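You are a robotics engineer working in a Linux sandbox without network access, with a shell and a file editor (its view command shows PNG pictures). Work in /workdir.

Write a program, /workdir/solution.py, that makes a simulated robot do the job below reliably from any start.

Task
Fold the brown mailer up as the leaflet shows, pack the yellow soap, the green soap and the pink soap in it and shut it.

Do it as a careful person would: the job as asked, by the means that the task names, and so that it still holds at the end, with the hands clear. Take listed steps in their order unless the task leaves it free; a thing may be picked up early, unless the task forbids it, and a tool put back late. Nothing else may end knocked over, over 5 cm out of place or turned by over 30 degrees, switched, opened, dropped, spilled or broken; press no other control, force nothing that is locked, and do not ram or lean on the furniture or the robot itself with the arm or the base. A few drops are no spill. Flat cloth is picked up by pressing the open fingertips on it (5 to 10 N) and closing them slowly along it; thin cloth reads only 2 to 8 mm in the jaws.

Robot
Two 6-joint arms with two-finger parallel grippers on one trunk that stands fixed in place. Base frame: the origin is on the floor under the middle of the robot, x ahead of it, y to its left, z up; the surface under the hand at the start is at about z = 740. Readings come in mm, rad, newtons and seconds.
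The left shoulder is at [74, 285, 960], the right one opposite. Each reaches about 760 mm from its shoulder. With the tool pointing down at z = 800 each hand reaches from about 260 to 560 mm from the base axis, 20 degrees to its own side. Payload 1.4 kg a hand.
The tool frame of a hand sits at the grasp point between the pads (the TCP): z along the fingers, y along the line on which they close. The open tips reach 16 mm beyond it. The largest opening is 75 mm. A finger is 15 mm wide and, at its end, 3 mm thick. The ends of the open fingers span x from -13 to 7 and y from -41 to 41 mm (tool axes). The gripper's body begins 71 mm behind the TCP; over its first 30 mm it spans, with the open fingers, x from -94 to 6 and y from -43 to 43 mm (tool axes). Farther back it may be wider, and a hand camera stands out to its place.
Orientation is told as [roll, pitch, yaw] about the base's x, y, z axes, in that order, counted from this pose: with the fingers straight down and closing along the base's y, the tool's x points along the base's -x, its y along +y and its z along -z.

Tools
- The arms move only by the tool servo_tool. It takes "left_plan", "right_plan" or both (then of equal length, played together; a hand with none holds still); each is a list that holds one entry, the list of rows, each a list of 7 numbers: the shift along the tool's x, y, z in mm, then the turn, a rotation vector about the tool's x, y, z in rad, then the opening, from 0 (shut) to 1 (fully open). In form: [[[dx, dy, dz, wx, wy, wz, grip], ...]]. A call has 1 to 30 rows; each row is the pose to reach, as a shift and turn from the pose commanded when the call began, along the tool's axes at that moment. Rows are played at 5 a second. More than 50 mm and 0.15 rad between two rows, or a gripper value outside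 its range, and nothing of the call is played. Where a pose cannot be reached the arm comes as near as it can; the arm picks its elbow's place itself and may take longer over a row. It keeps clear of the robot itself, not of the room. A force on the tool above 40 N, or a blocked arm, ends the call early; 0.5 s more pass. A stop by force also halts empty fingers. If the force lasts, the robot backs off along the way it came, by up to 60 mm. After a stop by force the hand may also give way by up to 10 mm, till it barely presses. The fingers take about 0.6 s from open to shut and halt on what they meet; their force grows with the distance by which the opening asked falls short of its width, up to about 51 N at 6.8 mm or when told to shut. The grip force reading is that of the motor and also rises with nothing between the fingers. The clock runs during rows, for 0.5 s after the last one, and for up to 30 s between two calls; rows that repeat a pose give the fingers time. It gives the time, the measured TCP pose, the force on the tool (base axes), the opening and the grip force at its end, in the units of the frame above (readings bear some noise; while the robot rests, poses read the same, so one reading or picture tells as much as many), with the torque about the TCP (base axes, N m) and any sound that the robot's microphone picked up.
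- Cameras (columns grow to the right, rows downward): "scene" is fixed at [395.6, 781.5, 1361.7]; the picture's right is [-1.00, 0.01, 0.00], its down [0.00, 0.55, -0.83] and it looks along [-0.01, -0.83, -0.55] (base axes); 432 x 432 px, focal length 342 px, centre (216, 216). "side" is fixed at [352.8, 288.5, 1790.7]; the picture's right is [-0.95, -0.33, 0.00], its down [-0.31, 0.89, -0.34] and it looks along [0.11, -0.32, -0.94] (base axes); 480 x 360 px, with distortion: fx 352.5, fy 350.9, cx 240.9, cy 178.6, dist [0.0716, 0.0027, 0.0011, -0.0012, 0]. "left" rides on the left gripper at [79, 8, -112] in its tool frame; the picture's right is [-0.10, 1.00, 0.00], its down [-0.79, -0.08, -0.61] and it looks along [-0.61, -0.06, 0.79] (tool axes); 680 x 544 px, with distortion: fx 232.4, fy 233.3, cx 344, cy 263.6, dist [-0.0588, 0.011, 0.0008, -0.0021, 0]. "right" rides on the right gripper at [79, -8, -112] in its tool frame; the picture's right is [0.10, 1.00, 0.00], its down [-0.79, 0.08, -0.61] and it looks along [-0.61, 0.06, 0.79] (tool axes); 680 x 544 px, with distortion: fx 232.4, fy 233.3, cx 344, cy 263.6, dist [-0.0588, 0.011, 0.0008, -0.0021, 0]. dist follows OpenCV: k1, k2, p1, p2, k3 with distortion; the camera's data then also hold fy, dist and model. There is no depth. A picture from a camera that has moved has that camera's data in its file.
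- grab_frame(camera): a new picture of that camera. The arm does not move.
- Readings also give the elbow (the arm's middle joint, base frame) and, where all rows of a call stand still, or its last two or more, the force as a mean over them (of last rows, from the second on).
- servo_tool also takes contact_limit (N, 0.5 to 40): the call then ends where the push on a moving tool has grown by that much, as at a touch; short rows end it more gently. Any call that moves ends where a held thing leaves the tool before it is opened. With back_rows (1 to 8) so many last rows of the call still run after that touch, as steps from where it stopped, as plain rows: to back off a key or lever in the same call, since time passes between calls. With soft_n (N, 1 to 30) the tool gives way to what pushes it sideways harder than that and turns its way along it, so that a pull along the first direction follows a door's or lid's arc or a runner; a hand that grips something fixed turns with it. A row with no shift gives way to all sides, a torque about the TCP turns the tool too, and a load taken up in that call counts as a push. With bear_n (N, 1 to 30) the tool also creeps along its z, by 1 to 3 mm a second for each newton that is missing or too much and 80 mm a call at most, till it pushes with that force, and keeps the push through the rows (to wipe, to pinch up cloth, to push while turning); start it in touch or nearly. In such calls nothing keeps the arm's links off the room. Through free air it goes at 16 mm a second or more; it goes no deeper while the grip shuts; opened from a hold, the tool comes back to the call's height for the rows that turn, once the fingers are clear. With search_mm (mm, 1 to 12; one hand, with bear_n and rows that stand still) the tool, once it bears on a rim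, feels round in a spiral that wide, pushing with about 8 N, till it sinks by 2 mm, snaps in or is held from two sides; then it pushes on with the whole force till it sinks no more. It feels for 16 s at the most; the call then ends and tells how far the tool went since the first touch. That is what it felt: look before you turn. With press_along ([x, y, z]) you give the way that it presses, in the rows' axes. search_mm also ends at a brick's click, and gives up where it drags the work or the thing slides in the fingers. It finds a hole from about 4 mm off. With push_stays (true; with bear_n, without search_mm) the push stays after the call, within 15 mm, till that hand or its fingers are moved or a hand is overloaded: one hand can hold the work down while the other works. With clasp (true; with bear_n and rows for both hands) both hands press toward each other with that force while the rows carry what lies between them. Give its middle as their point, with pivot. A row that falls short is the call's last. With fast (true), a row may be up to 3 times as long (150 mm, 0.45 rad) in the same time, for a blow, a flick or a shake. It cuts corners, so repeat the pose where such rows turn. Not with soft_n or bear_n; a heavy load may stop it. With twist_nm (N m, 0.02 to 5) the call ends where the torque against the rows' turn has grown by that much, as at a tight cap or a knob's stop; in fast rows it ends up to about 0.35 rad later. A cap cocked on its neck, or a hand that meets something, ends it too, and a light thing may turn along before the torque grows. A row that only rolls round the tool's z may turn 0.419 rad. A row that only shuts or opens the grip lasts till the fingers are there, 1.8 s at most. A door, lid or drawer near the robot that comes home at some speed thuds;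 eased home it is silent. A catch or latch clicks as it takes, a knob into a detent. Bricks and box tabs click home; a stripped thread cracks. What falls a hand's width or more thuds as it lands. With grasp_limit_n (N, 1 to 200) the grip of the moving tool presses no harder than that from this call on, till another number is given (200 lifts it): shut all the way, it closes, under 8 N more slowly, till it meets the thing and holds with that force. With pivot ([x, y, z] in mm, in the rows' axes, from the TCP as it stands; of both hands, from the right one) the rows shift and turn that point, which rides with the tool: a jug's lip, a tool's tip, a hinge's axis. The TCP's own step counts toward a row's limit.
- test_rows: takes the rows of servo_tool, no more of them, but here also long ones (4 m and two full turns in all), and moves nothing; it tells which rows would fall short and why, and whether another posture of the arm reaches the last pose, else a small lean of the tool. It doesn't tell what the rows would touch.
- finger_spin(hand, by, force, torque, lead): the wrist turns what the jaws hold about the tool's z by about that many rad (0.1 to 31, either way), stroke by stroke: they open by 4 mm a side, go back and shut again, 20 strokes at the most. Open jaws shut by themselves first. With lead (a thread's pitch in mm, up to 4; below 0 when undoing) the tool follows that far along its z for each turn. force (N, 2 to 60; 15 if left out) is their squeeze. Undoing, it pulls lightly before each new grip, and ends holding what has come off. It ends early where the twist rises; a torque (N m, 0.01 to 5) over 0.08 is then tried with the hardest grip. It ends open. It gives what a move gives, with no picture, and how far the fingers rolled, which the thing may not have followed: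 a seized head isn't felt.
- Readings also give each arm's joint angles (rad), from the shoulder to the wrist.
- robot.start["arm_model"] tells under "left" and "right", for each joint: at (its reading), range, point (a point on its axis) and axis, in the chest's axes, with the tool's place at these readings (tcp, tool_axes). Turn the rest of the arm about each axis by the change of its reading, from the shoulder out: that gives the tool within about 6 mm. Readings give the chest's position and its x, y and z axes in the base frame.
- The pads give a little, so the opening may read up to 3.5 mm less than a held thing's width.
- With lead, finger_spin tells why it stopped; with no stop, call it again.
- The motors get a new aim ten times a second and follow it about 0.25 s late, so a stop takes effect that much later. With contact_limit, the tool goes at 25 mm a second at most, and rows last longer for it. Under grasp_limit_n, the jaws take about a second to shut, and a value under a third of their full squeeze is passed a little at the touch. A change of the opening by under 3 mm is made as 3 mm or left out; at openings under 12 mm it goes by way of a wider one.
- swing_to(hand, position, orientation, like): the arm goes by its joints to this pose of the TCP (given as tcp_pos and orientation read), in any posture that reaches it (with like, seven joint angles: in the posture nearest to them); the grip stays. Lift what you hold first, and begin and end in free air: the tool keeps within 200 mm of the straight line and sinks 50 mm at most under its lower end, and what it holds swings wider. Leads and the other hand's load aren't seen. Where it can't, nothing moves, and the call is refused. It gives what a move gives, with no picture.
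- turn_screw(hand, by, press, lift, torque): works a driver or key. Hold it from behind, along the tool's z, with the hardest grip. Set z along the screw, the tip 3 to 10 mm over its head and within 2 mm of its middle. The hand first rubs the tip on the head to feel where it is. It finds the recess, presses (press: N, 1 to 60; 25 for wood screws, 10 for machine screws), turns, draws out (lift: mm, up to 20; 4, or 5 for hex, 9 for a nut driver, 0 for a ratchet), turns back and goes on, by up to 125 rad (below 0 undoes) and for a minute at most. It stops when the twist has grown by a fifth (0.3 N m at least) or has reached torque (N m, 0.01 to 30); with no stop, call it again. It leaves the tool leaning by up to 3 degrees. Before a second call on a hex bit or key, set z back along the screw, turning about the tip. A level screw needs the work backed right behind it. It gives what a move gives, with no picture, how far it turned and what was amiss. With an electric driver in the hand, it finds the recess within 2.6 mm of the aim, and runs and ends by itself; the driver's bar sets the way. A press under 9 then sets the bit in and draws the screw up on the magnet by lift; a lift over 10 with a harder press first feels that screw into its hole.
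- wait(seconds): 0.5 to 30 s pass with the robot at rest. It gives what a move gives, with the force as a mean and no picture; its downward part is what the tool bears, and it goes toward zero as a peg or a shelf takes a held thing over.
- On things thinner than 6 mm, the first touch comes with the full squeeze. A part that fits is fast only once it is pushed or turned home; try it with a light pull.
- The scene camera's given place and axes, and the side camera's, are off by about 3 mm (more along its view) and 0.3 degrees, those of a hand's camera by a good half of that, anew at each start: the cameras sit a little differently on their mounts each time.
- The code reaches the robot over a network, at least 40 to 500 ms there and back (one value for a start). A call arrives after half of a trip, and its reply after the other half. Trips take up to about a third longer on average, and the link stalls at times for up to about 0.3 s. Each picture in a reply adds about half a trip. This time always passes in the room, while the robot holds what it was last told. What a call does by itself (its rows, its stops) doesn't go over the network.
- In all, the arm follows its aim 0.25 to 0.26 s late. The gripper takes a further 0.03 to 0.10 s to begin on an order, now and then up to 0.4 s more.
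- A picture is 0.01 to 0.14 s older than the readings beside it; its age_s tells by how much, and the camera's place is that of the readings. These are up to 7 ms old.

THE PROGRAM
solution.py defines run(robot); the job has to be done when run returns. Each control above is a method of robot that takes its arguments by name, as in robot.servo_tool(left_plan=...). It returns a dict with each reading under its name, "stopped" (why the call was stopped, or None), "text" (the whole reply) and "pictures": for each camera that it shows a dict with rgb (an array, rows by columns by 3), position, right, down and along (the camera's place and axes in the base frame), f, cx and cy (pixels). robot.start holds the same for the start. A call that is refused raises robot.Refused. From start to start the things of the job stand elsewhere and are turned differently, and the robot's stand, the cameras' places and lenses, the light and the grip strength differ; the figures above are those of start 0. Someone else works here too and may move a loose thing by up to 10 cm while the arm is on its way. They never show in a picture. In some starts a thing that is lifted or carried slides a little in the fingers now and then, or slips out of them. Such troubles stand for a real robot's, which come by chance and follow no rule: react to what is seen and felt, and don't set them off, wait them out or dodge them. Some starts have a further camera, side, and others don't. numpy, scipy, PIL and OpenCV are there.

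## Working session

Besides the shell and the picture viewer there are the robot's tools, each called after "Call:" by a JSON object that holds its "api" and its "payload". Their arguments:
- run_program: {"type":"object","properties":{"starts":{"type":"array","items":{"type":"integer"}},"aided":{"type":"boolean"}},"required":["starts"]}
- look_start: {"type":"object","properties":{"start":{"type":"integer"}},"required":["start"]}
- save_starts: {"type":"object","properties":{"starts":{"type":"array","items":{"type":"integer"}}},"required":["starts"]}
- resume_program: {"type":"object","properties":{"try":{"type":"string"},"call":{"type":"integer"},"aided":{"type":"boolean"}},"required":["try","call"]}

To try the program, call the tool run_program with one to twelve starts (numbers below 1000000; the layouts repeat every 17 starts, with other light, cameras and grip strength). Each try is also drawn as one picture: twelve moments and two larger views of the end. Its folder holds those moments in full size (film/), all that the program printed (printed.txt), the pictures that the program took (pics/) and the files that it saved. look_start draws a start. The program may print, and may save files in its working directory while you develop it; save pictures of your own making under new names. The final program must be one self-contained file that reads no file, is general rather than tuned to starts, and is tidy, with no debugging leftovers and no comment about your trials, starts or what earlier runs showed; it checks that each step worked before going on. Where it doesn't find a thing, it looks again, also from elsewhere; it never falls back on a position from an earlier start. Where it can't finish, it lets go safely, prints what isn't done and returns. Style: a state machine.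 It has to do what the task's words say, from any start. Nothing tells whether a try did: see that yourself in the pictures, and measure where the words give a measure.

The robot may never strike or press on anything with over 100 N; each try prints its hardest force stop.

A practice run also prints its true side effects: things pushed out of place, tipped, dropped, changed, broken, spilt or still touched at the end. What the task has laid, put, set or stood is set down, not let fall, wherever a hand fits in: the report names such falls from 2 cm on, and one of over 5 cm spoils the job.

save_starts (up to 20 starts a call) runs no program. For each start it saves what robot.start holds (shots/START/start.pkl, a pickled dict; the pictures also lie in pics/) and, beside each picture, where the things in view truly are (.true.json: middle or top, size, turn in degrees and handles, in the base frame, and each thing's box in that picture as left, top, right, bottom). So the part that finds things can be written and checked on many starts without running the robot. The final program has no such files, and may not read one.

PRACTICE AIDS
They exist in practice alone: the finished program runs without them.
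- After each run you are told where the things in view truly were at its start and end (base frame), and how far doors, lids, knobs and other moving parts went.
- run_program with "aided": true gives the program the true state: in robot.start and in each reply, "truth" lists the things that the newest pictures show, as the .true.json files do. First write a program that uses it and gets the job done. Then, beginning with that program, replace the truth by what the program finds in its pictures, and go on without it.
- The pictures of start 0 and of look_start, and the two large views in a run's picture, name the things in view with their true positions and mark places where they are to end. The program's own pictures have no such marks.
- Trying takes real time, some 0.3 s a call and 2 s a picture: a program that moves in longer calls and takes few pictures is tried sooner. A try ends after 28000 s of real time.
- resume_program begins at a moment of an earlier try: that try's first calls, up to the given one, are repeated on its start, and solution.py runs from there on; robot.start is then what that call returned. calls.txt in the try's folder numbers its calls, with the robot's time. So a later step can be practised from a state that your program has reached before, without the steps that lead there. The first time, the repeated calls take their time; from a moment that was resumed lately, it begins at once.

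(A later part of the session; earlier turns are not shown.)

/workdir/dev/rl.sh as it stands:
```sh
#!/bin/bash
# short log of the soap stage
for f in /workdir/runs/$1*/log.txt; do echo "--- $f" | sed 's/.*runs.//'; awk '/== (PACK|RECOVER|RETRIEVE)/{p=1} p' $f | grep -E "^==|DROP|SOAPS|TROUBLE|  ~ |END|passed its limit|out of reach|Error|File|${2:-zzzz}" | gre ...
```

```bash
cd /workdir; cat src/p6_job.py
```

```text
# ----------------------------------------------------------------------------------------- the job

class State(Enum):
    """The states; each value names the method that carries it out."""
    RECOVER = 'recover'
    FIND = 'find'
    FIND_SOAP = 'find_soap'
    RETRIEVE = 'retrieve'
    MOVE_SOAP = 'move_soap'
    STAND_UP = 'stand_up'
    CENTRE = 'centre'
    BACK_EAR = 'fold_back_ear'
    BACK_WALL = 'raise_back_wall'
    FRONT_WALL = 'raise_front_wall'
    FRONT_EAR = 'fold_front_ear'
    SIDE_WALL = 'roll_side_wall'
    PACK = 'pack'
    CREASE_WINGS = 'crease_wings'
    CREASE_TUCK = 'crease_tuck'
    WINGS_IN = 'put_wings_in'
    TUCK_IN = 'put_tuck_in'
    PRESS_HOME = 'press_home'
    DONE = 'done'


class Job(Hands):
    """The state machine. Every state begins and ends with both hands clear above the mailer."""

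    TRIES = 4

    def __init__(self, robot):
        super().__init__(robot)
        self.found = self.troubled = False
        self.home = self.first_home = None
        self.soaps = {}  # the poses of those on the mat
        self.packed = {}  # the x of each in the mailer
        self.fallen = set()  # those that have slipped, and may lie on any face
        self.tries = Counter()

    def run(self):
        state, *subject = step = self.decide()
        while state is not State.DONE and self.tries[step] < self.TRIES:
            self.tries[step] += 1
            self.carry_out(state, subject)
            state, *subject = step = self.decide()
        print('The mailer is folded, packed and shut.' if state is State.DONE else f'Not done: {self.left_to_do()}.')

    def carry_out(self, state, subject):
        self.arms.heard = ''
        try:
            getattr(self, state.value)(*subject)
            self.survey()
        except (Trouble, self.robot.Refused) as trouble:
            self.note_trouble(state, trouble)
        else:
            self.troubled = False
            del self.tries[State.RECOVER, ]

    def note_trouble(self, state, trouble):
        print(f'Trouble in {state.name}: {trouble}')
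        self.troubled = True

    def left_to_do(self):
        folding = ['folding the walls'] * any(('outer', side) not in self.model.locked for side in BOTH)
        packing = [f'packing the {name} soap' for name in SOAP_HUES if name not in self.packed]
        return ', '.join(folding + packing + ['shutting the lid'])

    def decide(self):
        """The next state and its subject, from what the model shows."""
        angle, walls = self.model.angle, [side for side in BOTH if ('outer', side) not in self.model.locked]
        if not self.found:
            return State.FIND,
        if self.troubled:
            return State.RECOVER,
        if angle('floor') > 8:
            return State.STAND_UP,
        for name in self.fallen - self.soaps.keys() - self.packed.keys():
            return State.RETRIEVE, name
        for name, soap in self.soaps.items():
            awkward = self.awkward(soap, 18 if self.tries[State.PACK, name] else 14)
            if (self.crowds(soap) if walls else awkward) and self.tries[State.MOVE_SOAP, name] < self.TRIES:
                return State.MOVE_SOAP, name
        if max(angle(('outer', side)) for side in BOTH) < 25:
            flat = bool(angle('back') < 25)
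            if self.off(self.first_home if flat else self.home) and self.tries[State.CENTRE, flat] < self.TRIES:
                return State.CENTRE, flat
            for side in BOTH:
                if flat and angle(('back_ear', side)) < 82:
                    return State.BACK_EAR, side
            if flat:
                return State.BACK_WALL,
            if angle('front') < 72:
                return State.FRONT_WALL,
        for side in walls:
            if angle(('front_ear', side)) < 82 and angle(('outer', side)) < 25:
                return State.FRONT_EAR, side
        if walls:
            holder = self.nearer_hand()
            return State.SIDE_WALL, max(walls, key=lambda side: angle(('outer', side)) - 10 * (side == holder))
        for name in SOAP_HUES:
            if name not in self.packed:
                return State.PACK if name in self.soaps else State.FIND_SOAP, name
        if angle('lid') < 34:
            if min(angle(('wing', side)) for side in BOTH) < 45:
                return State.CREASE_WINGS,
            return (State.CREASE_TUCK,) if angle('tuck') < 45 else (State.WINGS_IN,)
        if angle('lid') < (70 if angle('tuck') < 82 else 56):
            return State.TUCK_IN,
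        return (State.PRESS_HOME,) if angle('lid') < 86 else (State.DONE,)

    # ---- looking round

    def survey(self):
        """Takes the hands to where they wait, and looks with both."""
        place, tries = on_table(*np.clip(self.model.place[:2, 3], (360, -70), (440, 70))), self.tries[State.RECOVER, ]
        self.move(BOTH, Way(LOOKOUTS[tries - 1] if tries > 1 else READY, place=place), grip=WIDEST, grasp_limit_n=200)
        for side in sorted(self.arms.adrift):
            self.arms.swing(side, self.arms.goal[side])
        self.note_soaps(self.look(BOTH, slid=6, least=0.46 - 0.03 * tries, farthest=np.inf))
        self.model.note_rest()

    def recover(self):
        """Puts back a soap that is still held, lets go, draws the hands out, and doubts every loose crease."""
        for side, load in list(self.load.items()):
            if self.holds_soap(side):
                with suppress(Trouble):
                    self.rise(side, 0 if norm(apply(self.real(side), TIP)[:2]) > 200 else 95)
                    self.put_down(side, load.lean, load.origin, apply(self.real(side), TIP)[2] - 5)
        self.fallen.update(load.name for load in self.load.values())
        self.load.clear()
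        self.pinching.clear()
        for side in BOTH:
            with suppress(Trouble):
                self.jaws(side, max(40, self.arms.width(side) + 10), grasp_limit_n=200)
                self.move(side, backed(self.real(side), 45), step=20)
            with suppress(Trouble):
                self.rise(side, 130)
        self.model = self.model.sprung_back()

    def fixed_views(self):
        cameras = [camera for camera in self.robot.start['pictures'] if camera not in SIDE_NAME.values()]
        return [self.view_of(self.picture(camera)) for camera in cameras]

    def find(self):
        """Finds the blank and the soaps, and chooses where to work. Each try looks from another place."""
        lookout = LOOKOUTS[self.tries[State.FIND, ] - 1]
        for side in BOTH:
            self.arms.swing(side, self.for_arm(side, Way(lookout, place=on_table(*HOME)))[0])
        self.jaws(BOTH, WIDEST)
        views = []
        for side in BOTH:
            picture = self.picture(SIDE_NAME[side])
            mount, seen = find_mount(View(picture, side), self.arms.width(side))
            self.mount[side] = mount if seen > 0.4 else self.mount[side]
            views.append(self.view_of(picture, side))
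        fixed = self.fixed_views()
        place, fit = max(find_blank(fixed), find_blank(views), key=lambda found: found[1])
        if fit < 0.3:
            raise Trouble('the blank is not seen')
        self.model = Model(place)
        views = self.look(BOTH, farthest=np.inf) + fixed
        self.note_soaps(views)
        self.choose_home(views)
        self.found = True

    def note_soaps(self, views, least=0.8):
        """Notes the soaps that these pictures show face up on the open mat. The nearest view counts."""
        names, seen = SOAP_HUES.keys() - self.packed.keys(), []
        for view in views:
            view.hide(map(apply, self.model.frames, OUTLINE))
            seen += [(norm(soap[:3, 3] - view.eye) * (1 if view.side else 0.4), name, soap)
                     for name, soap in find_soaps(view, names, least).items()]
        for name, soap in {name: soap for _, name, soap in sorted(seen, key=lambda item: -item[0])}.items():
            if name not in self.fallen or apart(soap, self.model.place)[0] > 195:
                self.soaps[name] = soap
                self.fallen.discard(name)

    def note_packed(self, name, x):
        self.packed[name] = x
        self.model.cover_floor()

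    def choose_home(self, views):
        """Where the mailer is worked on: midway between the soaps, and short of what stands behind the flat blank."""
        ys = [soap[1, 3] for soap in self.soaps.values()]
        left, right = min([y for y in ys if y > 0], default=300), max([y for y in ys if y < 0], default=-300)
        y = np.clip((left + right) / 2, -20, 20)
        far = max(apply(self.model.place, outline)[:, 0].max() for outline in OUTLINE)
        while far < 660 and on_mat(views, far + 20, y, 0, 100) > 0.85:
            far += 10
        self.home, self.first_home = on_table(HOME[0], y), on_table(np.clip(far - 273, 300, 360), y)

    def check(self, name, least):
        """Raises Trouble unless the last look has shown a crease bent this far, on a floor that lies flat."""
        if self.model.angle(name) < least or self.model.angle('floor') > 8:
            raise Trouble(f'the crease {name} is not bent as it should be')

    def off(self, home, slack=1):
        distance, angle = apart(self.model.place, home)
        return distance > 22 * slack or angle > 7 * slack

    # ---- placing the mailer

    def stand_up(self):
        """Presses a blank that has toppled backward down onto its floor again, by a side strip."""
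        def on_strip(angle, clear=0):
            return from_front(apply(about(BACK_CREASE, EX, -angle), (140, -15, HALF)) + clear * EZ, 15, 15)

        side, angle = min(BOTH, key=lambda side: self.model.angle(('outer', side))), self.model.angle('floor')
        self.move(side, on_strip(angle, 70), on_strip(angle, 20), grip=0)
        self.move(side, *map(on_strip, np.linspace(angle, 0, 8)), step=6, hold=3)
        self.move(side, on_strip(0, 8), step=2)
        self.rise(side, 130)
        self.model.expect('floor', 0)

    def centre(self, flat):
        """Slides the mailer to its place under two fingertips."""
        start, goal = self.model.place, self.first_home if flat else self.home
        press = 3.5 + 1.5 * self.tries[State.CENTRE, flat]
        spots = np.array([(x, y, 0) for x in range(-210, 211, 10) for y in range(-100, 200, 10)], float)
        spots = spots[(panel_at(spots[:, None] + 24 * np.vstack([np.eye(3), -np.eye(3)])) != 255).all(1)]
        if any(self.model.angle(name) > 8 for name in INDEX):
            spots = spots[(np.abs(spots[:, 0]) > 145) & (np.abs(spots[:, 1]) < 25)]

        def finger(side, z, force=0):
            wanted = (390, -130 * side, TABLE)
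            spot = min(spots, key=lambda p: sum(norm(apply(T, p) - wanted) ** 2 for T in (start, goal)))
            return Way(from_front((0, 0, z), 8), force=-force * EZ, place=on_table(*apply(start, spot)[:2]))

        def tips():
            return np.array([apply(self.true_pose(side), TIP) for side in BOTH])

        def drag(side):
            now, tip = self.model.place, apply(self.true_pose(side), TIP)
            shifts = [apply(between(now, goal, share) @ inv(now), tip) - tip for share in np.linspace(0, 1, 9)]
            return [Way(self.held(side), force=-press * EZ, place=shifted(now, *shift[:2])) for shift in shifts]

        self.move(BOTH, lambda side: [finger(side, 100), finger(side, 22)], grip=0)
        self.look(BOTH)
        if apart(self.model.place, start)[0] > 12:
            return
        self.move(BOTH, lambda side: [finger(side, 1.5), finger(side, 0, press)], step=8)
        for _ in range(3):
            before = tips()
            self.move(BOTH, drag, step=14)
            expected = carried(before, tips()) @ self.model.place
            self.model.put(expected, 10, 5)
            self.look(BOTH, free=False, farthest=80)
            if not self.off(goal, 0.6) or self.off(expected):
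                break
        self.move(BOTH, lambda side: [Way(self.real(side), force=-2 * EZ),
                                      shifted(self.real(side), z=10), shifted(self.real(side), z=100)])

    def carry_home(self, sides):
        """Slides the mailer to its place with hands that grip it."""
        if apart(self.model.place, self.home)[0] > 8 or apart(self.model.place, self.home)[1] > 3:
            self.move(sides, lambda side: [Way(shifted(self.held(side), z=z), place=place)
                                           for z, place in ((2, None), (2, self.home), (0, self.home))], step=18)
            self.model.put(self.home, 6, 3)

    # ---- front and back walls, and their ears

    def pin(self, side, T, force):
        """Holds the blank down with the shut fingertips. Returns the Way that does so."""
        way = Way(shifted(T, z=-1), force=-force * EZ)
        self.move(side, T, way, step=7)
        return way

    def push_flap(self, side, pin, ways, step):
        """One hand goes through these Ways, while the one that pins the blank pushes back."""
        holding = self.held(-side)
        back = [Way(holding, force=pin.force + way.force * (1, -1, 0)) for way in ways]
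        self.move(BOTH, lambda hand: ways if hand == side else back, step=step)

    def fold_flap(self, side, pin, name, finger, crease, length, force, slant, lowest):
        """With a fingertip under a raised flap, folds it far over, so that it springs back to upright.

        The finger begins with this slant, and with its tip at the height `lowest`.
        """
        first = np.clip(self.model.angle(name), 12, 60)
        under = np.clip((length * sin(first) - lowest) / cos(slant), 9, 0.36 * length)

        def lifting(a):
            lean = np.interp(a, (35, 70), (slant, 20))
            z = max(length * sin(a) - under * cos(lean), lowest)
            return finger(crease + length * cos(a) - under * sin(lean), z, lean, -0.6 * force, 0.25 * force)

        def pressing(a, f):
            reach, lean = 0.77 * length, np.interp(a, (90, 150), (20, 10))
            out, z = crease + reach * cos(a) + HALF * sin(a), reach * sin(a) - HALF * cos(a)
            return finger(out, z, lean, -f * sin(a), f * cos(a))

        self.push_flap(side, pin, [lifting(a) for a in np.linspace(first, 70, 10)], 10)
        self.model.expect(name, 50, 25)
        self.look(side, free=False)
        if self.model.angle(name) < 35:
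            self.move(side, finger(crease + length + 8, 75, 15))
            return
        over = [pressing(a, force * np.interp(a, (78, 156), (0.5, 1))) for a in np.linspace(78, 156, 7)]
        self.push_flap(side, pin, over, 12)
        self.arms.wait(5)
        off = [pressing(135, force / 3), pressing(112, 0), pressing(90, 0), finger(crease + 14, 90, 10)]
        self.push_flap(side, pin, off, 20)
        self.model.expect(name, 85, 22)

    def fold_back_ear(self, side):
        """Pries an ear up by its cut edge till it leaves room for a fingertip, and then folds it."""
        ear, length, spot = ('back_ear', side), 48.2, from_front((55, 76, HALF), 10)
        edge = EAR_X + length
< truncated lines 309-515 >
...ide = self.hand_for(soap)
        return min(ease(side, self.model.as_read(side, soap @ on_soap(lean, z))) for z in (0, 45))

    def crowds(self, soap, room=280):
        """Whether a soap lies where the blank or a hand will be."""
        x, y = soap[:2, 3]
        return np.hypot(x - np.clip(x, self.first_home[0, 3], self.home[0, 3]), y - self.home[1, 3]) < room

    def awkward(self, soap, margin):
        """Whether a soap can't be taken with the grip that packing needs."""
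        return self.ease_at(soap, SOAP_LEAN) < margin

    def views_about(self):
        """Pictures from the hands where they wait, then from the fixed cameras, then from other places."""
        yield [self.snap(side) for side in BOTH]
        yield self.fixed_views()
        for way in (Way(from_front((60, -10, 150), 10, 5)), Way(from_side((250, 0, 190)), place=on_table(340, 0)),
                    Way(from_front((320, 0, 190), 0, 5), place=on_table(400, 0))):
            for side in BOTH:
                self.move(side, way)
                view = self.snap(side)
                self.move(side, Way(READY, place=self.home))
                yield [view]

    def find_soap(self, name):
        for views in self.views_about():
            self.note_soaps(views, 0.85 - 0.06 * self.tries[State.FIND_SOAP, name])
            if name in self.soaps:
                return

    def retrieve(self, name):
        """Finds a soap that has slipped. One that stands is laid flat, and one that lies by a wall is drawn clear."""
        sightings = (spot_fallen(views, name, self.model.frames, SOAP_RESTS) for views in self.views_about())
        soap, size = next(filter(None, sightings), (None, None))
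        if soap is None:
            raise Trouble(f'the {name} soap is not seen')
        local = inv(self.model.place) @ soap
        across, (x, y, z), top = local[:3, 0], local[:3, 3], apply(local, size * EZ)
        inside, flat = abs(x) < EAR_X and abs(y) < WALL_Y and z < 40, size[2] == SOAP_SIZE[2]
        to_slot = vec((SLOT - 2) * np.clip(round(x / SLOT), -1, 1) - x, 5 - y, 0)
        if inside and (flat and norm(to_slot) < 9 or self.tries[State.RETRIEVE, name] == self.TRIES):
            self.note_packed(name, x)
        elif not flat:
            onward = across * np.sign(across @ top) * (-1 if inside else 1)
            self.rake(top + 4 * onward, 40 * onward)
        elif abs(x) < 175:
            self.rake(top, to_slot if inside else (np.copysign(215, x) - x) * EX)
        else:
            self.soaps[name] = soap

    def rake(self, top, pull):
        """Draws a soap along under the shut fingertips, which land on its `top`. One that stands tips over."""
        def finger(point, force=0):
            x, y, z = point * (side, 1, 1)
            return Way(from_front((x, y, z), np.interp(x, (60, 110), (0, 10)), 33), force=-force * EZ)

        side = RIGHT if top[0] > 0 else LEFT
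        top = top + np.clip(-10 - top[1], 0, 16) * EY  # the fingers lean over the front wall
        self.move(side, finger(vec(top[0], top[1] - 20, 115)), grip=0)
        self.look(side)
        self.move(side, finger(top + 15 * EZ), step=20, contact_limit=12)
        self.move(side, finger(top), finger(top, 4), step=6, hold=1)
        self.move(side, finger(top + pull, 4), step=8, hold=1)
        self.move(side, finger(top + pull + 10 * EZ), finger(top + pull + (0, -20, 100)))

    def take(self, name, lean, margin):
        """Lifts a soap off the mat, if the arm has this margin there. Returns the hand, and where the soap lay."""
        soap = self.soaps[name]
        side = self.hand_for(soap)
        for z, y in ((120, 15), (45, 0), (45, 0), (45, 0)):
            self.move(side, Way(on_soap(lean, z, y), place=soap), grip=WIDEST)
            aim, soap = soap, self.see_soap(side, name, soap)
            if self.hand_for(soap) != side or self.ease_at(soap, lean) < margin:
                raise Trouble(f'the {name} soap lies elsewhere now')
            if z < 100 and apart(aim, soap)[0] < 12:
                break
        self.move(side, Way(on_soap(lean), place=soap), step=15, contact_limit=15, may_stop=True)
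        seen = self.see_soap(side, name, soap)
        if norm((seen - soap)[:2, 3]) > 12 or apart(seen, soap)[1] > 15:
            raise Trouble(f'the {name} soap has moved')
        self.move(side, self.held(side), grip=0, hold=2, grasp_limit_n=10)
        del self.soaps[name], self.tries[State.RETRIEVE, name]
        if not self.holds_soap(side):
            raise Trouble(f'the {name} soap is not in the fingers')
        self.load[side] = Load(name, apply(inv(on_soap(lean)), SOAP_CORNERS * 1.15), lean, soap)
        clear = shifted(soap, x=max(0, 370 - soap[0, 3]))  # nearer the trunk the camera has no room to turn
        self.move(side, *(Way(on_soap(lean, CARRY), place=place) for place in (soap, clear)), step=25)
        return side, soap

    def see_soap(self, side, name, near):
        """A soap's pose from a hand's camera: of its two like ones, that which is turned about as `near` is."""
        self.arms.wait(0.5)
        self.arms.settle(side)
        self.meant[side] = self.arms.goal[side]
        del self.soaps[name]
        view = self.snap(side)
        if name in self.fallen:
            flat = spot_fallen([view], name, self.model.frames, SOAP_RESTS[:1])
            seen = flat and fit_soap(view, flat[0])
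        else:
            seen = find_soaps(view, [name], 0.6).get(name)
        if seen is None or apart(seen, near)[0] > 140:
            raise Trouble(f'the {name} soap is not where it was')
        self.soaps[name] = seen
        return min(both_ways(seen), key=lambda soap: apart(soap, near)[1])

    def holds_soap(self, side):
        return 36 < self.arms.width(side) < 47

    def move_soap(self, name):
        """Moves a soap to free mat, where it is out of the way and easy to take."""
        views = self.fixed_views() + [self.snap(side) for side in BOTH]
        self.note_soaps(views)
        soap, lean = max(((soap, lean) for soap in both_ways(self.soaps[name]) for lean in (0, 8, 16, 27)),
                         key=lambda grip: min(self.ease_at(*grip), 15) + 3 * grip[0][0, 1] - grip[1] / 20)
        side = self.hand_for(soap)
        spots = [on_table(x, -side * y, z=TABLE) for x in range(340, 561, 15) for y in range(270, 430, 12)]
        spots = [spot for spot in spots if not self.crowds(spot, 302) and not self.awkward(spot, 22)]

        def merit(spot):
            others = [apart(spot, other)[0] for key, other in self.soaps.items() if key != name]
            free = max(on_mat(views, *spot[:2, 3], 55, 50) + 0.3 * (apart(spot, soap)[0] < 60), 0.5)
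            return min(free, 0.95) + min([*others, 110]) / 100 - apart(spot, soap)[0] / 2000

        spot = max(spots, key=merit)
        self.soaps[name] = soap
        side, start = self.take(name, lean, 0)
        spot[2, 3] = start[2, 3]
        self.put_down(side, lean, spot)
        self.rise(side, 130)
        self.note_soaps([self.snap(side)])

    def put_down(self, side, lean, spot, height=CARRY):
        """Carries a soap to a spot on the mat, and sets it down."""
        self.move(side, *(Way(on_soap(lean, z), place=spot) for z in (height, CARRY)), step=25)
        self.move(side, Way(on_soap(lean, -6), place=spot), step=10, contact_limit=8, may_stop=True)
        self.load.clear()
        self.jaws(side, WIDEST, grasp_limit_n=200)

    def pack(self, name):
        """Sets a soap down in the third of the mailer that is most free."""
        side, _ = self.take(name, SOAP_LEAN, 10)
        taken = [side * x for x in self.packed.values()]
        slot = max((1, 0, -1), key=lambda slot: min([40, *(abs(SLOT * slot - x) for x in taken)]))
        aside = max(0, 160 - SLOT * slot)
        self.move(side, shifted(over_slot(slot, CARRY, -25), x=aside + 30), shifted(over_slot(slot, 85, -25), x=aside),
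                  over_slot(slot, 85, -20), over_slot(slot, 74, -6), step=30)
        self.look(side)
        self.move(side, over_slot(slot, 30), over_slot(slot, -3), step=15, contact_limit=8, may_stop=True)
        if not self.holds_soap(side) or apply(self.real(side), TIP)[2] > 32:
            raise Trouble(f'the {name} soap did not go in')
        self.load.clear()
        self.jaws(side, 50)
        self.note_packed(name, SLOT * slot * side)
        self.move(side, over_slot(slot, 30), over_slot(slot, 70, -8), over_slot(slot, 110, -25))

    # ---- the lid

    def crease_wings(self):
        """Takes the lid by both wings, and creases one after the other."""
        def wings(right, left):
            self.move(BOTH, lambda side: [shifted(on_wing(a), z=-1) for a in (right if side == RIGHT else left)])

        now = {side: self.model.angle(('wing', side)) for side in BOTH}
        self.move(BOTH, lambda side: [shifted(backed(on_wing(now[side]), 85), y=-25), backed(on_wing(now[side]), 52)],
                  grip=40)
        self.look(BOTH)
        self.move(BOTH, lambda side: [on_wing(now[side])], step=18)
        self.pinch(BOTH)
        self.carry_home(BOTH)
        wings(np.linspace(now[RIGHT], 120, 11), np.linspace(now[LEFT], 35, 11))
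        self.arms.wait(2)
        wings(np.linspace(120, 35, 9), np.linspace(35, 120, 9))
        self.arms.wait(2)
        wings(np.linspace(35, 62, 6), np.linspace(120, 62, 6))
        for side in BOTH:
            self.model.expect(('wing', side), 60, 12)
        self.let_go(BOTH, distance=70)

    def crease_tuck(self):
        """The left hand holds the lid by a wing, and the right one turns the tuck."""
        wing, lid, tuck = (self.model.angle(name) for name in (('wing', LEFT), 'lid', 'tuck'))
        self.move(BOTH, lambda side: [backed(on_tuck(lid, tuck) if side == RIGHT else on_wing(wing, lid), clear)
                                      for clear in (85, 60)], grip=40)
        self.look(BOTH)
        wing, lid, tuck = (self.model.angle(name) for name in (('wing', LEFT), 'lid', 'tuck'))

        def bend(angles, **options):
            self.move(BOTH, lambda side: [on_tuck(*pair) if side == RIGHT else shifted(on_wing(wing, pair[0]), z=-1)
                                          for pair in angles], **options)

        bend([(lid, tuck)], step=20)
        self.pinch(BOTH)
        bend(np.linspace((lid, tuck), (-30, 112), 11), step=25)
        self.arms.wait(3)
        bend([(-20, 95), (-10, 75), (0, 62)], step=25)
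        self.model.expect('lid', 0, 7)
        self.model.expect('tuck', 58, 12)
        self.let_go(BOTH, distance=70)

    def put_wings_in(self):
        """Both hands squeeze the wings in and lower the lid between the side walls; then one creases the lid."""
        def pushing(angle, clear=0):
            return poke(on_lid(angle, 84, 15) + clear * EZ, 18, 10)

        lid, tuck = self.model.angle('lid'), self.model.angle('tuck')
        self.move(BOTH, round_wing(lid, tuck, 160, 26, 75, 20), round_wing(lid, tuck, 124, 26, 64, 12))
        self.look(BOTH)
        lid, tuck = self.model.angle('lid'), self.model.angle('tuck')
        self.move(BOTH, round_wing(lid, tuck, 105, 30, 64, 10), round_wing(lid, tuck, 88, 33, 64, 6), step=10)
        for side in BOTH:
            self.model.expect(('wing', side), 92, 7)
        self.look(BOTH)
        self.move(BOTH, *(round_wing(max(angle, lid + 2), tuck + bend, 87, 32, 62, clear) for angle, bend, clear
                          in ((lid, 4, -2), (12, 10, -3), (25, 14, -3.5), (42, 16, -3.5))), step=12)
        self.model.expect('lid', 42, 9)
        self.model.expect('tuck', tuck + 12, 9)
        self.move(RIGHT, shifted(self.held(RIGHT), 10, -8, 14), shifted(self.held(RIGHT), 10, -25, 30))
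        self.move(RIGHT, pushing(42, 35))
        self.look(RIGHT, slid=6)
        self.check('lid', 27)
        self.move(RIGHT, pushing(40), pushing(48), step=10)
        self.move(LEFT, shifted(self.held(LEFT), 20, z=10), shifted(self.held(LEFT), 110, -20, 40))
        self.move(RIGHT, *map(pushing, np.linspace(52, 78, 5)), step=10, contact_limit=20)
        self.arms.wait(3)
        self.move(RIGHT, pushing(65), pushing(55), pushing(45), pushing(42, 35), step=15)
        self.model.expect('lid', 46, 10)
        self.model.expect('tuck', tuck, 9)

    def put_tuck_in(self):
        """The left hand backs the mailer, and the right one draws the tuck in behind the front wall."""
        def backing(y, z):
            return poke((0, WALL_Y + y, WALL_HEIGHT + z), 48, -12)

        def at_tuck(lid, tuck, away, clear=0):
            return fork(*apply(tuck_frame(lid, tuck), (0, HALF + clear, 42))[1:], away, 70)

        def draw(*ways):
            self.move(RIGHT, *(way._replace(place=aim) for way in ways), step=8, contact_limit=22)

        self.move(RIGHT, poke((30, -85, 160), 15, 25))
        self.move(LEFT, shifted(backing(22, 45).pose, x=60), backing(22, 15), grip=0)
        self.look(LEFT)
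        self.move(LEFT, backing(16, -14), backing(2, -14), step=15)
        self.move(RIGHT, at_tuck(self.model.angle('lid'), self.model.angle('tuck'), 25, 22), grip=70)
        self.look(RIGHT)
        lid, aim = min(self.model.angle('lid'), 49), self.model.place
        draw(at_tuck(self.model.angle('lid'), self.model.angle('tuck') + 5, 25))
        for tuck in (88, 106, 119, 119, 119, 119):  # both soft arms give way, so the aim goes beyond the mailer
            way = at_tuck(lid, tuck, 35 - tuck / 7.5)
            draw(way)
            self.model.expect('lid', lid + 1, 6)
            self.model.expect('tuck', tuck - 6, 9)
            self.look(RIGHT, slid=6, free=False)
            _, short, low = np.clip(way.pose[:3, 3] - self.real(RIGHT)[:3, 3], -8, 8)
            if tuck == 119 and short < 3:
                break
            aim = aim @ pose(None, (0, 1.4 * short, 0.5 * low))
        aim = between(aim, self.model.place, 0.3)
        draw(fork(-34, 88, 16, 56), fork(-35, 85, 13, 42))
        self.model.expect('lid', 52, 7)
        self.model.expect('tuck', 128, 10)
        self.look(RIGHT, slid=5, free=False)
        self.move(RIGHT, fork(-40, 76, 12, 40, 3), fork(-44, 73, 11, 42, 5), fork(-58, 74, 9, 56, 5), step=8)
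        self.move(LEFT, *(shifted(self.held(LEFT), *shift) for shift in ((0, 15, 5), (60, 20, 60), (160, -20, 80))))
        self.move(RIGHT, fork(-72, 72, 4, 58, 5), step=8)
        self.move(RIGHT, shifted(self.held(RIGHT), y=-12, z=70), step=20)
        self.model.expect('lid', 65, 12)
        self.model.expect('tuck', 90, 20)

    def press_home(self):
        lid = self.model.angle('lid')
        self.move(RIGHT, poke(on_lid(lid, 82) + 50 * EZ, 12, 8), poke(on_lid(lid, 82) + 20 * EZ, 12, 8))
        self.look(RIGHT)
        self.move(RIGHT, *(poke(on_lid(angle, 82), 12, 8) for angle in np.linspace(lid, 90, 4)),
                  poke(on_lid(90, 82, clear=-8), 12, 8), step=8, hold=2, contact_limit=20, may_stop=True)
        self.rise(RIGHT, 150)
        self.model.expect('lid', 86, 9)
        self.model.expect('tuck', 92, 6)


def run(robot):
    Job(robot).run()
```

```bash
cd /workdir; dev/rl.sh 133; ls runs/133_start1059 | head -30
```

```text
133_start1059/log.txt
== RETRIEVE ['pink'] call 458
 SOAPS {'y': -53, 'g': 53} y[-56 0 10] yaw-88 tilt0 g[52 -3 10] yaw-88 tilt0 p[ 55 -19 40] yaw-157 tilt90
 ~ p n2 [ 59 -15 40] h42 true[ 55 -19 40]
== RETRIEVE ['pink'] call 471
 SOAPS {'y': -53, 'g': 53} y[-56 0 10] yaw-88 tilt0 g[50 -2 10] yaw-87 tilt0 p[ 40 -20 41] yaw145 tilt128
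 ~ p n2 [ 42 -10 27] h17 true[ 40 -20 41]
== RETRIEVE ['pink'] call 484
 SOAPS {'y': -53, 'g': 53} y[-56 -1 10] yaw-88 tilt0 g[50 -3 10] yaw-87 tilt0 p[45 6 27] yaw152 tilt180
 ~ p n2 [47 11 27] h17 true[45 6 27]
== CREASE_WINGS [] call 490
 SOAPS {'y': -53, 'g': 53, 'p': 47} y[-55 -1 9] yaw-88 tilt0 g[51 -3 10] yaw-87 tilt0 p[46 6 27] yaw152 tilt180
== TUCK_IN [] call 544
== PRESS_HOME [] call 576
END (<State.DONE: 'done'>,)
calls.txt
d000.pkl
d001.pkl
d002.pkl
d003.pkl
d004.pkl
d005.pkl
d006.pkl
d007.pkl
d008.pkl
d009.pkl
d010.pkl
d011.pkl
d012.pkl
d013.pkl
d014.pkl
d015.pkl
d016.pkl
d017.pkl
d018.pkl
d019.pkl
d020.pkl
d021.pkl
d022.pkl
d023.pkl
d024.pkl
d025.pkl
d026.pkl
d027.pkl
d028.pkl
```

View /workdir/runs/133_start1059/film.png

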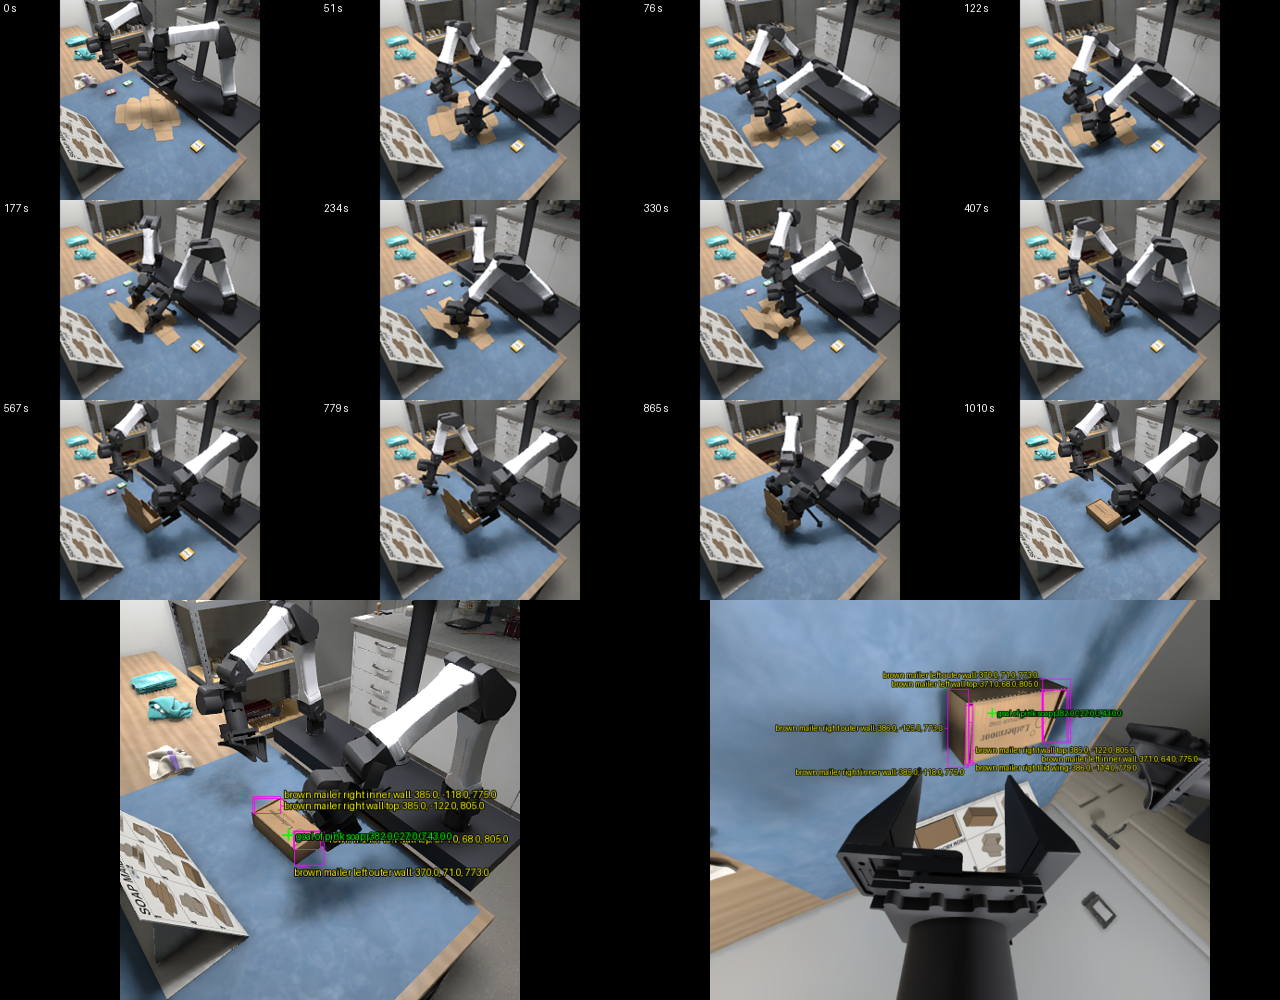

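Call:
{"api": "resume_program", "payload": {"try": "132_start1063", "call": 375, "aided": true}}

```text
start 1063: the program ran to its end; ended at 917 s after 125 calls; force stops 0; side effects: mint soap was dropped, not set down; rose soap was dropped, not set down; green soap was let fall 8 cm into its place; pink soap was let fall 8 cm into its place; picture: runs/134_start1063/film.png
truly, at the start (base frame, mm): brown mailer middle [350.0, 106.0, 741.0], turned -87.0 degrees; yellow soap middle [371.0, 388.0, 748.0], turned -77.0 degrees; brown mailer inside top [354.0, 106.0, 743.0], turned -87.0 degrees; green soap middle [365.0, -268.0, 748.0], turned -56.0 degrees; pink soap middle [486.0, -237.0, 748.0], turned -101.0 degrees; brown mailer right inner wall middle [361.0, -92.0, 741.0], turned to -0.0 degrees (shut 90.0, open 0.0); brown mailer left outer wall middle [343.0, 236.0, 741.0], turned to -0.0 degrees (shut 90.0, open 0.0); brown mailer right wall top middle [359.0, -59.0, 741.0], turned to -0.0 degrees (shut 90.0, open 0.0); brown mailer left back ear middle [425.0, 228.0, 741.0], turned to 0.0 degrees (shut 90.0, open 0.0); brown mailer back wall middle [433.0, 111.0, 741.0], turned to -0.0 degrees (shut 90.0, open 0.0); brown mailer right outer wall middle [357.0, -24.0, 741.0], turned to -0.0 degrees (shut 90.0, open 0.0); brown mailer left wall top middle [341.0, 271.0, 741.0], turned to -0.0 degrees (shut 90.0, open 0.0); brown mailer right front ear middle [275.0, -16.0, 741.0], turned to -0.0 degrees (shut 90.0, open 0.0); brown mailer left front ear middle [262.0, 219.0, 741.0], turned to -0.0 degrees (shut 90.0, open 0.0); brown mailer front wall middle [268.0, 101.0, 741.0], turned to 0.0 degrees (shut 90.0, open 0.0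); brown mailer left inner wall middle [339.0, 305.0, 741.0], turned to -0.0 degrees (shut 90.0, open 0.0)
truly, at the end (base frame, mm): brown mailer middle [386.0, 18.0, 741.0], turned -86.0 degrees; yellow soap middle [399.0, 73.0, 751.0], turned -86.0 degrees; brown mailer inside top [390.0, 18.0, 743.0], turned -86.0 degrees; green soap middle [406.0, -36.0, 751.0], turned -89.0 degrees; pink soap middle [404.0, 17.0, 751.0], turned -85.0 degrees; brown mailer left wall top middle [379.0, 112.0, 805.0], turned to 79.4 degrees (shut 90.0, open 0.0); brown mailer right wall top middle [393.0, -77.0, 805.0], turned to 80.5 degrees (shut 90.0, open 0.0); brown mailer left lid wing middle [381.0, 105.0, 779.0], turned to 89.1 degrees (shut 90.0, open 0.0); brown mailer left outer wall middle [379.0, 116.0, 773.0], turned to 89.7 degrees (shut 90.0, open 0.0); brown mailer left inner wall middle [379.0, 109.0, 775.0], turned to 99.9 degrees (shut 90.0, open 0.0); brown mailer right front ear middle [364.0, -80.0, 772.0], turned to 89.5 degrees (shut 90.0, open 0.0); brown mailer left front ear middle [350.0, 110.0, 772.0], turned to 89.5 degrees (shut 90.0, open 0.0); brown mailer right lid wing middle [394.0, -70.0, 779.0], turned to 89.1 degrees (shut 90.0, open 0.0); brown mailer right outer wall middle [393.0, -81.0, 773.0], turned to 89.6 degrees (shut 90.0, open 0.0); brown mailer right inner wall middle [393.0, -74.0, 775.0], turned to 98.7 degrees (shut 90.0, open 0.0); brown mailer left back ear middle [407.0, 114.0, 771.0], turned to 89.5 degrees (shut 90.0, open 0.0)
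truly, parts that move: brown mailer right inner wall turns from 90 (shut) to 0 (open) degrees: -0 at the start, -0 to 110.2 on the way, 98.7 at the end; brown mailer left outer wall turns from 90 (shut) to 0 (open) degrees: -0 at the start, -0 to 90.4 on the way, 89.7 at the end; brown mailer right wall top turns from 90 (shut) to 0 (open) degrees: -0 at the start, -0 to 81.7 on the way, 80.5 at the end; brown mailer left back ear turns from 90 (shut) to 0 (open) degrees: 0 at the start, 0 to 156.2 on the way, 89.5 at the end; brown mailer back wall turns from 90 (shut) to 0 (open) degrees: -0 at the start, -0 to 91.2 on the way, 91.2 at the end; brown mailer right outer wall turns from 90 (shut) to 0 (open) degrees: -0 at the start, -0 to 90.5 on the way, 89.6 at the end; brown mailer left wall top turns from 90 (shut) to 0 (open) degrees: -0 at the start, -0 to 79.7 on the way, 79.4 at the end; brown mailer right front ear turns from 90 (shut) to 0 (open) degrees: -0 at the start, -29.1 to 155.9 on the way, 89.5 at the end
The mailer is folded, packed and shut.
```

```bash
cd /workdir; cat src/p1_geometry.py src/p2_mailer.py
```

```text
"""Folds a roll-end mailer from its flat blank, packs three soaps in it and shuts it.

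The program is a state machine (class Job). It keeps a model of the mailer (its place on the mat and
the angle of each crease) and fits that model to the hand cameras' pictures. The next state is chosen
from what the model shows, so a step that did not take is done again.

Lengths are in mm, forces in newtons, and angles in degrees unless a name or a docstring says rad.
"""
import copy
import re
from collections import Counter, namedtuple
from contextlib import suppress
from enum import Enum
from operator import attrgetter

import cv2
import numpy as np
from scipy.ndimage import gaussian_filter, gaussian_filter1d
from scipy.optimize import differential_evolution, least_squares
from scipy.spatial import ConvexHull
from scipy.spatial.transform import Rotation

# ---------------------------------------------------------------------------------------- geometry

EX, EY, EZ = np.eye(3)
TOOL_DOWN = np.diag([-1.0, 1.0, -1.0])
TABLE = 740.0
rad, deg, norm = np.radians, np.degrees, np.linalg.norm


def vec(*values):
    return np.array(values, float)


def unit(v):
    return np.asarray(v, float) / norm(v)


def sin(angle):
    return np.sin(rad(angle))


def cos(angle):
    return np.cos(rad(angle))


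def rotv(w):
    """The rotation matrix of a rotation vector in rad."""
    return cv2.Rodrigues(np.asarray(w, float).reshape(3))[0]


def logr(R):
    """The rotation vector in rad of a rotation matrix."""
    return Rotation.from_matrix(R).as_rotvec()


def turn(axis, angle):
    return rotv(np.asarray(axis, float) * rad(angle))


def pose(R=None, p=(0, 0, 0)):
    T = np.eye(4)
    if R is not None:
        T[:3, :3] = R
    T[:3, 3] = p
    return T


def inv(T):
    return pose(T[:3, :3].T, -T[:3, :3].T @ T[:3, 3])


def apply(T, points):
    return np.asarray(points, float) @ T[:3, :3].T + T[:3, 3]


def about(point, axis, angle):
    """The turn about an axis through a point."""
    R = turn(axis, angle)
    return pose(R, point - R @ np.asarray(point, float))


def shifted(T, x=0, y=0, z=0):
    return pose(None, (x, y, z)) @ T


def backed(T, distance):
    """A tool pose drawn back along its fingers."""
    return T @ pose(None, (0, 0, -distance))


def between(A, B, t):
    return pose(A[:3, :3] @ rotv(t * logr(A[:3, :3].T @ B[:3, :3])), A[:3, 3] + t * (B[:3, 3] - A[:3, 3]))


def apart(A, B):
    """The distance and the angle between two poses."""
    return norm(A[:3, 3] - B[:3, 3]), deg(norm(logr(A[:3, :3].T @ B[:3, :3])))


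def yaw_of(T):
    return deg(np.arctan2(T[1, 0], T[0, 0]))


def carried(before, after):
    """The slide and the turn about z that take two points to where they are afterwards."""
    (ax, ay, _), (bx, by, _) = before[1] - before[0], after[1] - after[0]
    R = rotv(EZ * (np.arctan2(by, bx) - np.arctan2(ay, ax)))
    return pose(R, after.mean(0) - R @ before.mean(0))


def orthonormal(M):
    U, _, V = np.linalg.svd(M)
    return U @ V


def tool(point, z, x, at=(0, 0, 0)):
    """The tool pose with these axes that has its own point `at` on `point`."""
    z = unit(z)
    x = unit(x - (np.asarray(x, float) @ z) * z)
    R = np.c_[x, np.cross(z, x), z]
    return pose(R, point - R @ np.asarray(at, float))


# -------------------------------------------------------------------------------------------- arms

RIGHT, LEFT = 1, -1
BOTH = (RIGHT, LEFT)
SIDE_NAME = {RIGHT: 'right', LEFT: 'left'}
JOINT_LOW = vec(-2.58, -1.53, 0.035, -1.535, 0.035, -2.059)
JOINT_HIGH = vec(3.02, 2.06, 3.05, 1.535, 3.106, 2.059)
JOINT_STIFFNESS = vec(330, 600, 400, 25, 13, 14) * 1000  # N mm per rad
JOINT_LAG = rad(vec(0.08, 0.2, 0.18, 0.62, 0.55, 0.6))  # how far friction makes each joint trail
WRIST = vec(-44, 0, -166.3)  # in the tool's frame
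WIDEST = 75.0


def arm_angles(side, T):
    """The joint angles in rad for a tool pose, and the least margin in degrees to a joint's end."""
    x, z = T[:3, 0], T[:3, 2]
    wrist = apply(T, WRIST) - vec(60, -300 * side, 960)
    azimuth = np.arctan2(wrist[1], wrist[0])
    radial, across = vec(np.cos(azimuth), np.sin(azimuth), 0), vec(-np.sin(azimuth), np.cos(azimuth), 0)
    last = unit(vec(z @ radial, z[2]))
    out, high = np.hypot(wrist[0], wrist[1]) - 20 - 74 * last[0], wrist[2] - 74 * last[1]
    upper, lower, kink = 264.0, np.hypot(245, 60), np.arctan2(60, 245)
    far = np.clip(np.hypot(out, high), 60, upper + lower - 0.01)
    q2 = np.pi / 2 - np.arctan2(high, out) - np.arccos((upper ** 2 + far ** 2 - lower ** 2) / (2 * upper * far))
    q3 = np.pi + kink - np.arccos((upper ** 2 + lower ** 2 - far ** 2) / (2 * upper * lower))
    q4 = (1.5 * np.pi - q2 - q3 - np.arctan2(last[1], last[0])) % (2 * np.pi) - np.pi
    normal = last[1] * radial - last[0] * EZ
    roll = np.arctan2(np.cross(normal, x) @ z, normal @ x)
    q = vec(side * azimuth, q2, q3, q4, np.pi / 2 - side * np.arcsin(np.clip(z @ across, -1, 1)), side * roll)
    return q, deg(min((q - JOINT_LOW).min(), (JOINT_HIGH - q).min(), q3 - kink - 0.05))


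def arm_links(side, q):
    """The tool's pose at these joint angles, and the places of the elbow, the forearm's end and the wrist."""
    radial = vec(np.cos(q[0]), side * np.sin(q[0]), 0)

    def way(angle):
        return np.cos(angle) * radial + np.sin(angle) * EZ

    a1, a2, a3 = np.pi / 2 - np.cumsum(q[1:4])
    elbow = vec(60, -300 * side, 960) + 20 * radial + 264 * way(a1)
    knee = elbow + 245 * way(a2) + 60 * way(a2 + np.pi / 2)
    wrist = knee + 74 * way(a3)
    z = np.sin(q[4]) * way(a3) + side * np.cos(q[4]) * np.cross(EZ, radial)
    return tool(wrist, z, rotv(z * side * q[5]) @ -way(a3 + np.pi / 2), WRIST), elbow, knee, wrist


def arm_bent(side, T, change):
    """The tool's pose when the joints turn by `change` (rad) from where they are at T."""
    q = arm_angles(side, T)[0]
    return arm_links(side, q + change)[0] @ inv(arm_links(side, q)[0]) @ T


def arm_rates(side, T, point):
    """For a radian at each joint, how far this point of the tool moves, and about what axis the tool turns."""
    q = arm_angles(side, T)[0]
    here, *nudged = (arm_links(side, q + step)[0] for step in 0.001 * np.eye(7, 6, -1))
    return (np.array([apply(N, point) - apply(here, point) for N in nudged]) * 1000,
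            np.array([logr(N[:3, :3] @ here[:3, :3].T) for N in nudged]) * 1000)


def arm_give(side, T, force, point):
    """How far (rad) the soft joints must be overdriven for this point of the tool to push with this force."""
    return arm_rates(side, T, point)[0] @ force / JOINT_STIFFNESS


def within_reach(side, T):
    """The pose with the same grasp point, leaned as far as the joints' ends make it."""
    for _ in range(8):
        q = arm_angles(side, T)[0]
        allowed = np.clip(q, JOINT_LOW + 0.03, JOINT_HIGH - 0.03)
        if norm(q - allowed) < 0.002:
            break
        T = pose(arm_links(side, allowed)[0][:3, :3], T[:3, 3])
    return T


def on_the_way(side, A, B, t):
    """A pose between A and B: the grasp point goes straight, and a wide turn goes the way that the joints allow."""
    T = between(A, B, t)
    if t < 1 and apart(A, B)[1] > 40:
        qa, qb = arm_angles(side, A)[0], arm_angles(side, B)[0]
        T[:3, :3] = arm_links(side, qa + t * (qb - qa))[0][:3, :3]
    return T


def ease(side, T):
    """The least of the arm's joint margin (degrees) and its gap (mm) to the plate that carries the arms."""
    q, margin = arm_angles(side, T)
    _, _, knee, wrist = arm_links(side, q)
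    motor = wrist + 66 * unit(np.cross(np.cross(EZ, wrist - vec(60, -300 * side, 0)), knee - wrist))
    balls = np.array([knee, wrist, motor, *apply(T, [(88, -8 * side, -118), (-72, 45, -66), (-72, -45, -66)])])
    gaps = norm(np.maximum(np.abs(balls - (0, 0, 866)) - (146, 420, 26), 0), axis=1) - (53, 37, 37, 21, 22, 22)
    return min(margin, gaps.min())


def hand_parts(width):
    """Convex pieces of a gripper as corner points in its tool frame; the last one is the camera's boom."""
    def box(xs, ys, zs):
        return np.array([(x, y, z) for x in xs for y in ys for z in zs], float)

    parts = []
    for s in (-1, 1):
        w = s * width / 2
        neck = box((-25.5, 6.8), (w, w + 7.2 * s), [-12])
        parts += [np.vstack([box((-3.5, 6.5), (w, w + 2.2 * s), [16.5]), box((-13, 6.6), (w, w + 4 * s), [6]), neck]),
                  np.vstack([neck, box((-55, 7), (w, w + 22 * s), [-47]), box((-62, 7), (w, w + 24 * s), [-60])]),
                  np.vstack([box((-55, -50), (w, w + 20 * s), [-46]), box((-94, -50), (w, w + 22 * s), (-58, -72))]),
                  box((-94, 7), (w - 30 * s, w + 25 * s), (-59, -73))]
    barrel = np.array([(31 * cos(a) - 44, 31 * sin(a), z) for a in range(0, 360, 30) for z in (-92, -215)])
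    return parts + [box((-94, 7), (-44, 44), (-72, -92)), barrel, box((-20, 90), (-14, 14), (-124, -100))]


# ------------------------------------------------------------------------------- the mailer's model
# The mailer's frame has its origin in the middle of the floor panel, x to the right and y toward the lid.

HALF = 1.5  # half the card's thickness
WALL_Y = 51.5  # where the front and back walls are hinged
EAR_X = 95.0
LID_LENGTH = 99.3
WALL_HEIGHT = 63.3


def blank_panels():
    """Each panel of the flat blank: its parent, a point on its crease, the crease's axis and its outline.

    The floor's angle tells how far the half-folded blank has toppled backward.
    """
    def whole(half):
        return half + [(-x, y) for x, y in reversed(half)]

    tuck = [(83, 214.1), (83, 251), (81.3, 259.4), (76.6, 266.6), (69.4, 271.3), (61, 273)]
    front = [(95, -51.5), (95, -115.5), (12, -115.5), (10, -109), (5, -104.8)]
    ear = [(95, 55.5), (139, 55.5), (143.2, 60), (143.2, 97), (117.5, 111.5), (95, 112.8)]
    wing = [(86.5, 117.7), (95, 118.7), (103, 121.3), (112, 126.5), (122, 135), (132, 147), (141, 160),
            (141, 189.5), (86.5, 209)]
    panels = {'floor': (None, (0, 51.5), (-1, 0), whole([(98.3, -51.5), (98.3, 51.5)])),
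              'front': ('floor', (0, -51.5), (-1, 0), whole(front)),
              'back': ('floor', (0, 51.5), (1, 0), whole([(95, 51.5), (95, 114.8)])),
              'lid': ('back', (0, 114.8), (1, 0), whole([(86.5, 114.8), (86.5, 214.1)])),
              'tuck': ('lid', (0, 214.1), (1, 0), whole(tuck))}
    for side in (LEFT, RIGHT):
        strips = {'outer': [(98.3, 53.4), (161.3, 53.4)], 'top': [(161.3, 49.4), (168.1, 49.2)],
                  'inner': [(168.1, 49.2), (230.5, 46.6)]}
        flaps = [('front_ear', 'front', [(x, -y) for x, y in ear]), ('back_ear', 'back', ear), ('wing', 'lid', wing)]
        flaps += [(name, parent, strips[name] + [(x, -y) for x, y in reversed(strips[name])])
                  for name, parent in (('outer', 'floor'), ('top', ('outer', side)), ('inner', ('top', side)))]
        for name, parent, outline in flaps:
            panels[name, side] = (parent, (side * outline[0][0], 0), (0, -side), [(side * x, y) for x, y in outline])
    return panels


PANELS = blank_panels()
INDEX = {name: i for i, name in enumerate(PANELS)}
PARENT = [INDEX.get(panel[0], -1) for panel in PANELS.values()]
PIVOT = np.array([(*panel[1], 0) for panel in PANELS.values()], float)
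AXIS = np.array([(*panel[2], 0) for panel in PANELS.values()], float)
OUTLINE = [np.array([(x, y, 0) for x, y in panel[3]], float) for panel in PANELS.values()]
COUNT = len(PANELS)


def carried_by():
    """A table that tells whether crease j moves panel i."""
    table = np.eye(COUNT, dtype=bool)
    for i in range(1, COUNT):
        table[i] |= table[PARENT[i]]
    return table


def panel_atlas():
    """The panel's number at each half millimetre of the flat blank, and 255 beside it."""
    atlas = np.full((840, 1000), 255, np.uint8)
    for i, outline in enumerate(OUTLINE):
        cv2.fillPoly(atlas, [np.round((outline[:, :2] + (250, 130)) * 32).astype(np.int32)], i, shift=4)
    return atlas


MOVES, ATLAS = carried_by(), panel_atlas()


def panel_at(points):
    column = np.clip(np.round((points[..., 0] + 250) * 2), 0, 999).astype(int)
    row = np.clip(np.round((points[..., 1] + 130) * 2), 0, 839).astype(int)
    return ATLAS[row, column]


def rim_samples(step=4.0):
    """Points along the panels' rims: place, outward normal, panel, and the panel beyond (the same at a cut edge)."""
    rows = []
    for i, outline in enumerate(OUTLINE):
        for a, b in zip(outline, np.roll(outline, -1, 0)):
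            n = max(1, round(norm(b - a) / step))
            out = np.cross(unit(b - a), EZ)
            if panel_at((a + b) / 2 - out) != i:
                out = -out
            for t in (np.arange(n) + 0.5) / n:
                point = a + t * (b - a)
                j = int(panel_at(point + 1.2 * out))
                if j != PARENT[i]:
                    rows.append((*point, *out, i, j if j != 255 and PARENT[j] == i else i))
    for side in BOTH:  # the slots in the floor that take the tabs
        for y in (-7, -2.4, 2.4, 7):
            rows += [(side * 89.2, y, 0, side, 0, 0, 0, 0), (side * 94.2, y, 0, -side, 0, 0, 0, 0)]
    rows = np.array(rows)
    return rows[:, :3], rows[:, 3:6], rows[:, 6].astype(int), rows[:, 7].astype(int)


RIM_POINT, RIM_OUT, RIM_PANEL, RIM_NEXT = rim_samples()


def panel_frames(place, angles):
    """For each panel, the pose that takes it from the flat blank to where it is."""
    frames = [place @ about(PIVOT[0], AXIS[0], angles[0])]
    for i in range(1, COUNT):
        frames.append(frames[PARENT[i]] @ about(PIVOT[i], AXIS[i], angles[i]))
    return np.array(frames)


def cast(frames, eye, points):
    """Where each ray from the eye through a point meets each panel (1 at the point, inf for a miss)."""
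    R = frames[:, :3, :3]
    origin = np.einsum('kji,kj->ki', R, eye - frames[:, :3, 3])
    ray = (points - eye) @ R
    t = -origin[:, None, 2] / np.where(np.abs(ray[..., 2]) < 1e-9, 1e-9, ray[..., 2])
    hit = panel_at(origin[:, None] + t[..., None] * ray) == np.arange(COUNT)[:, None]
    return np.where(hit & (t > 0), t, np.inf)


def on_table(x, y, yaw=-90.0, z=TABLE + HALF):
    return pose(turn(EZ, yaw), (x, y, z))
```

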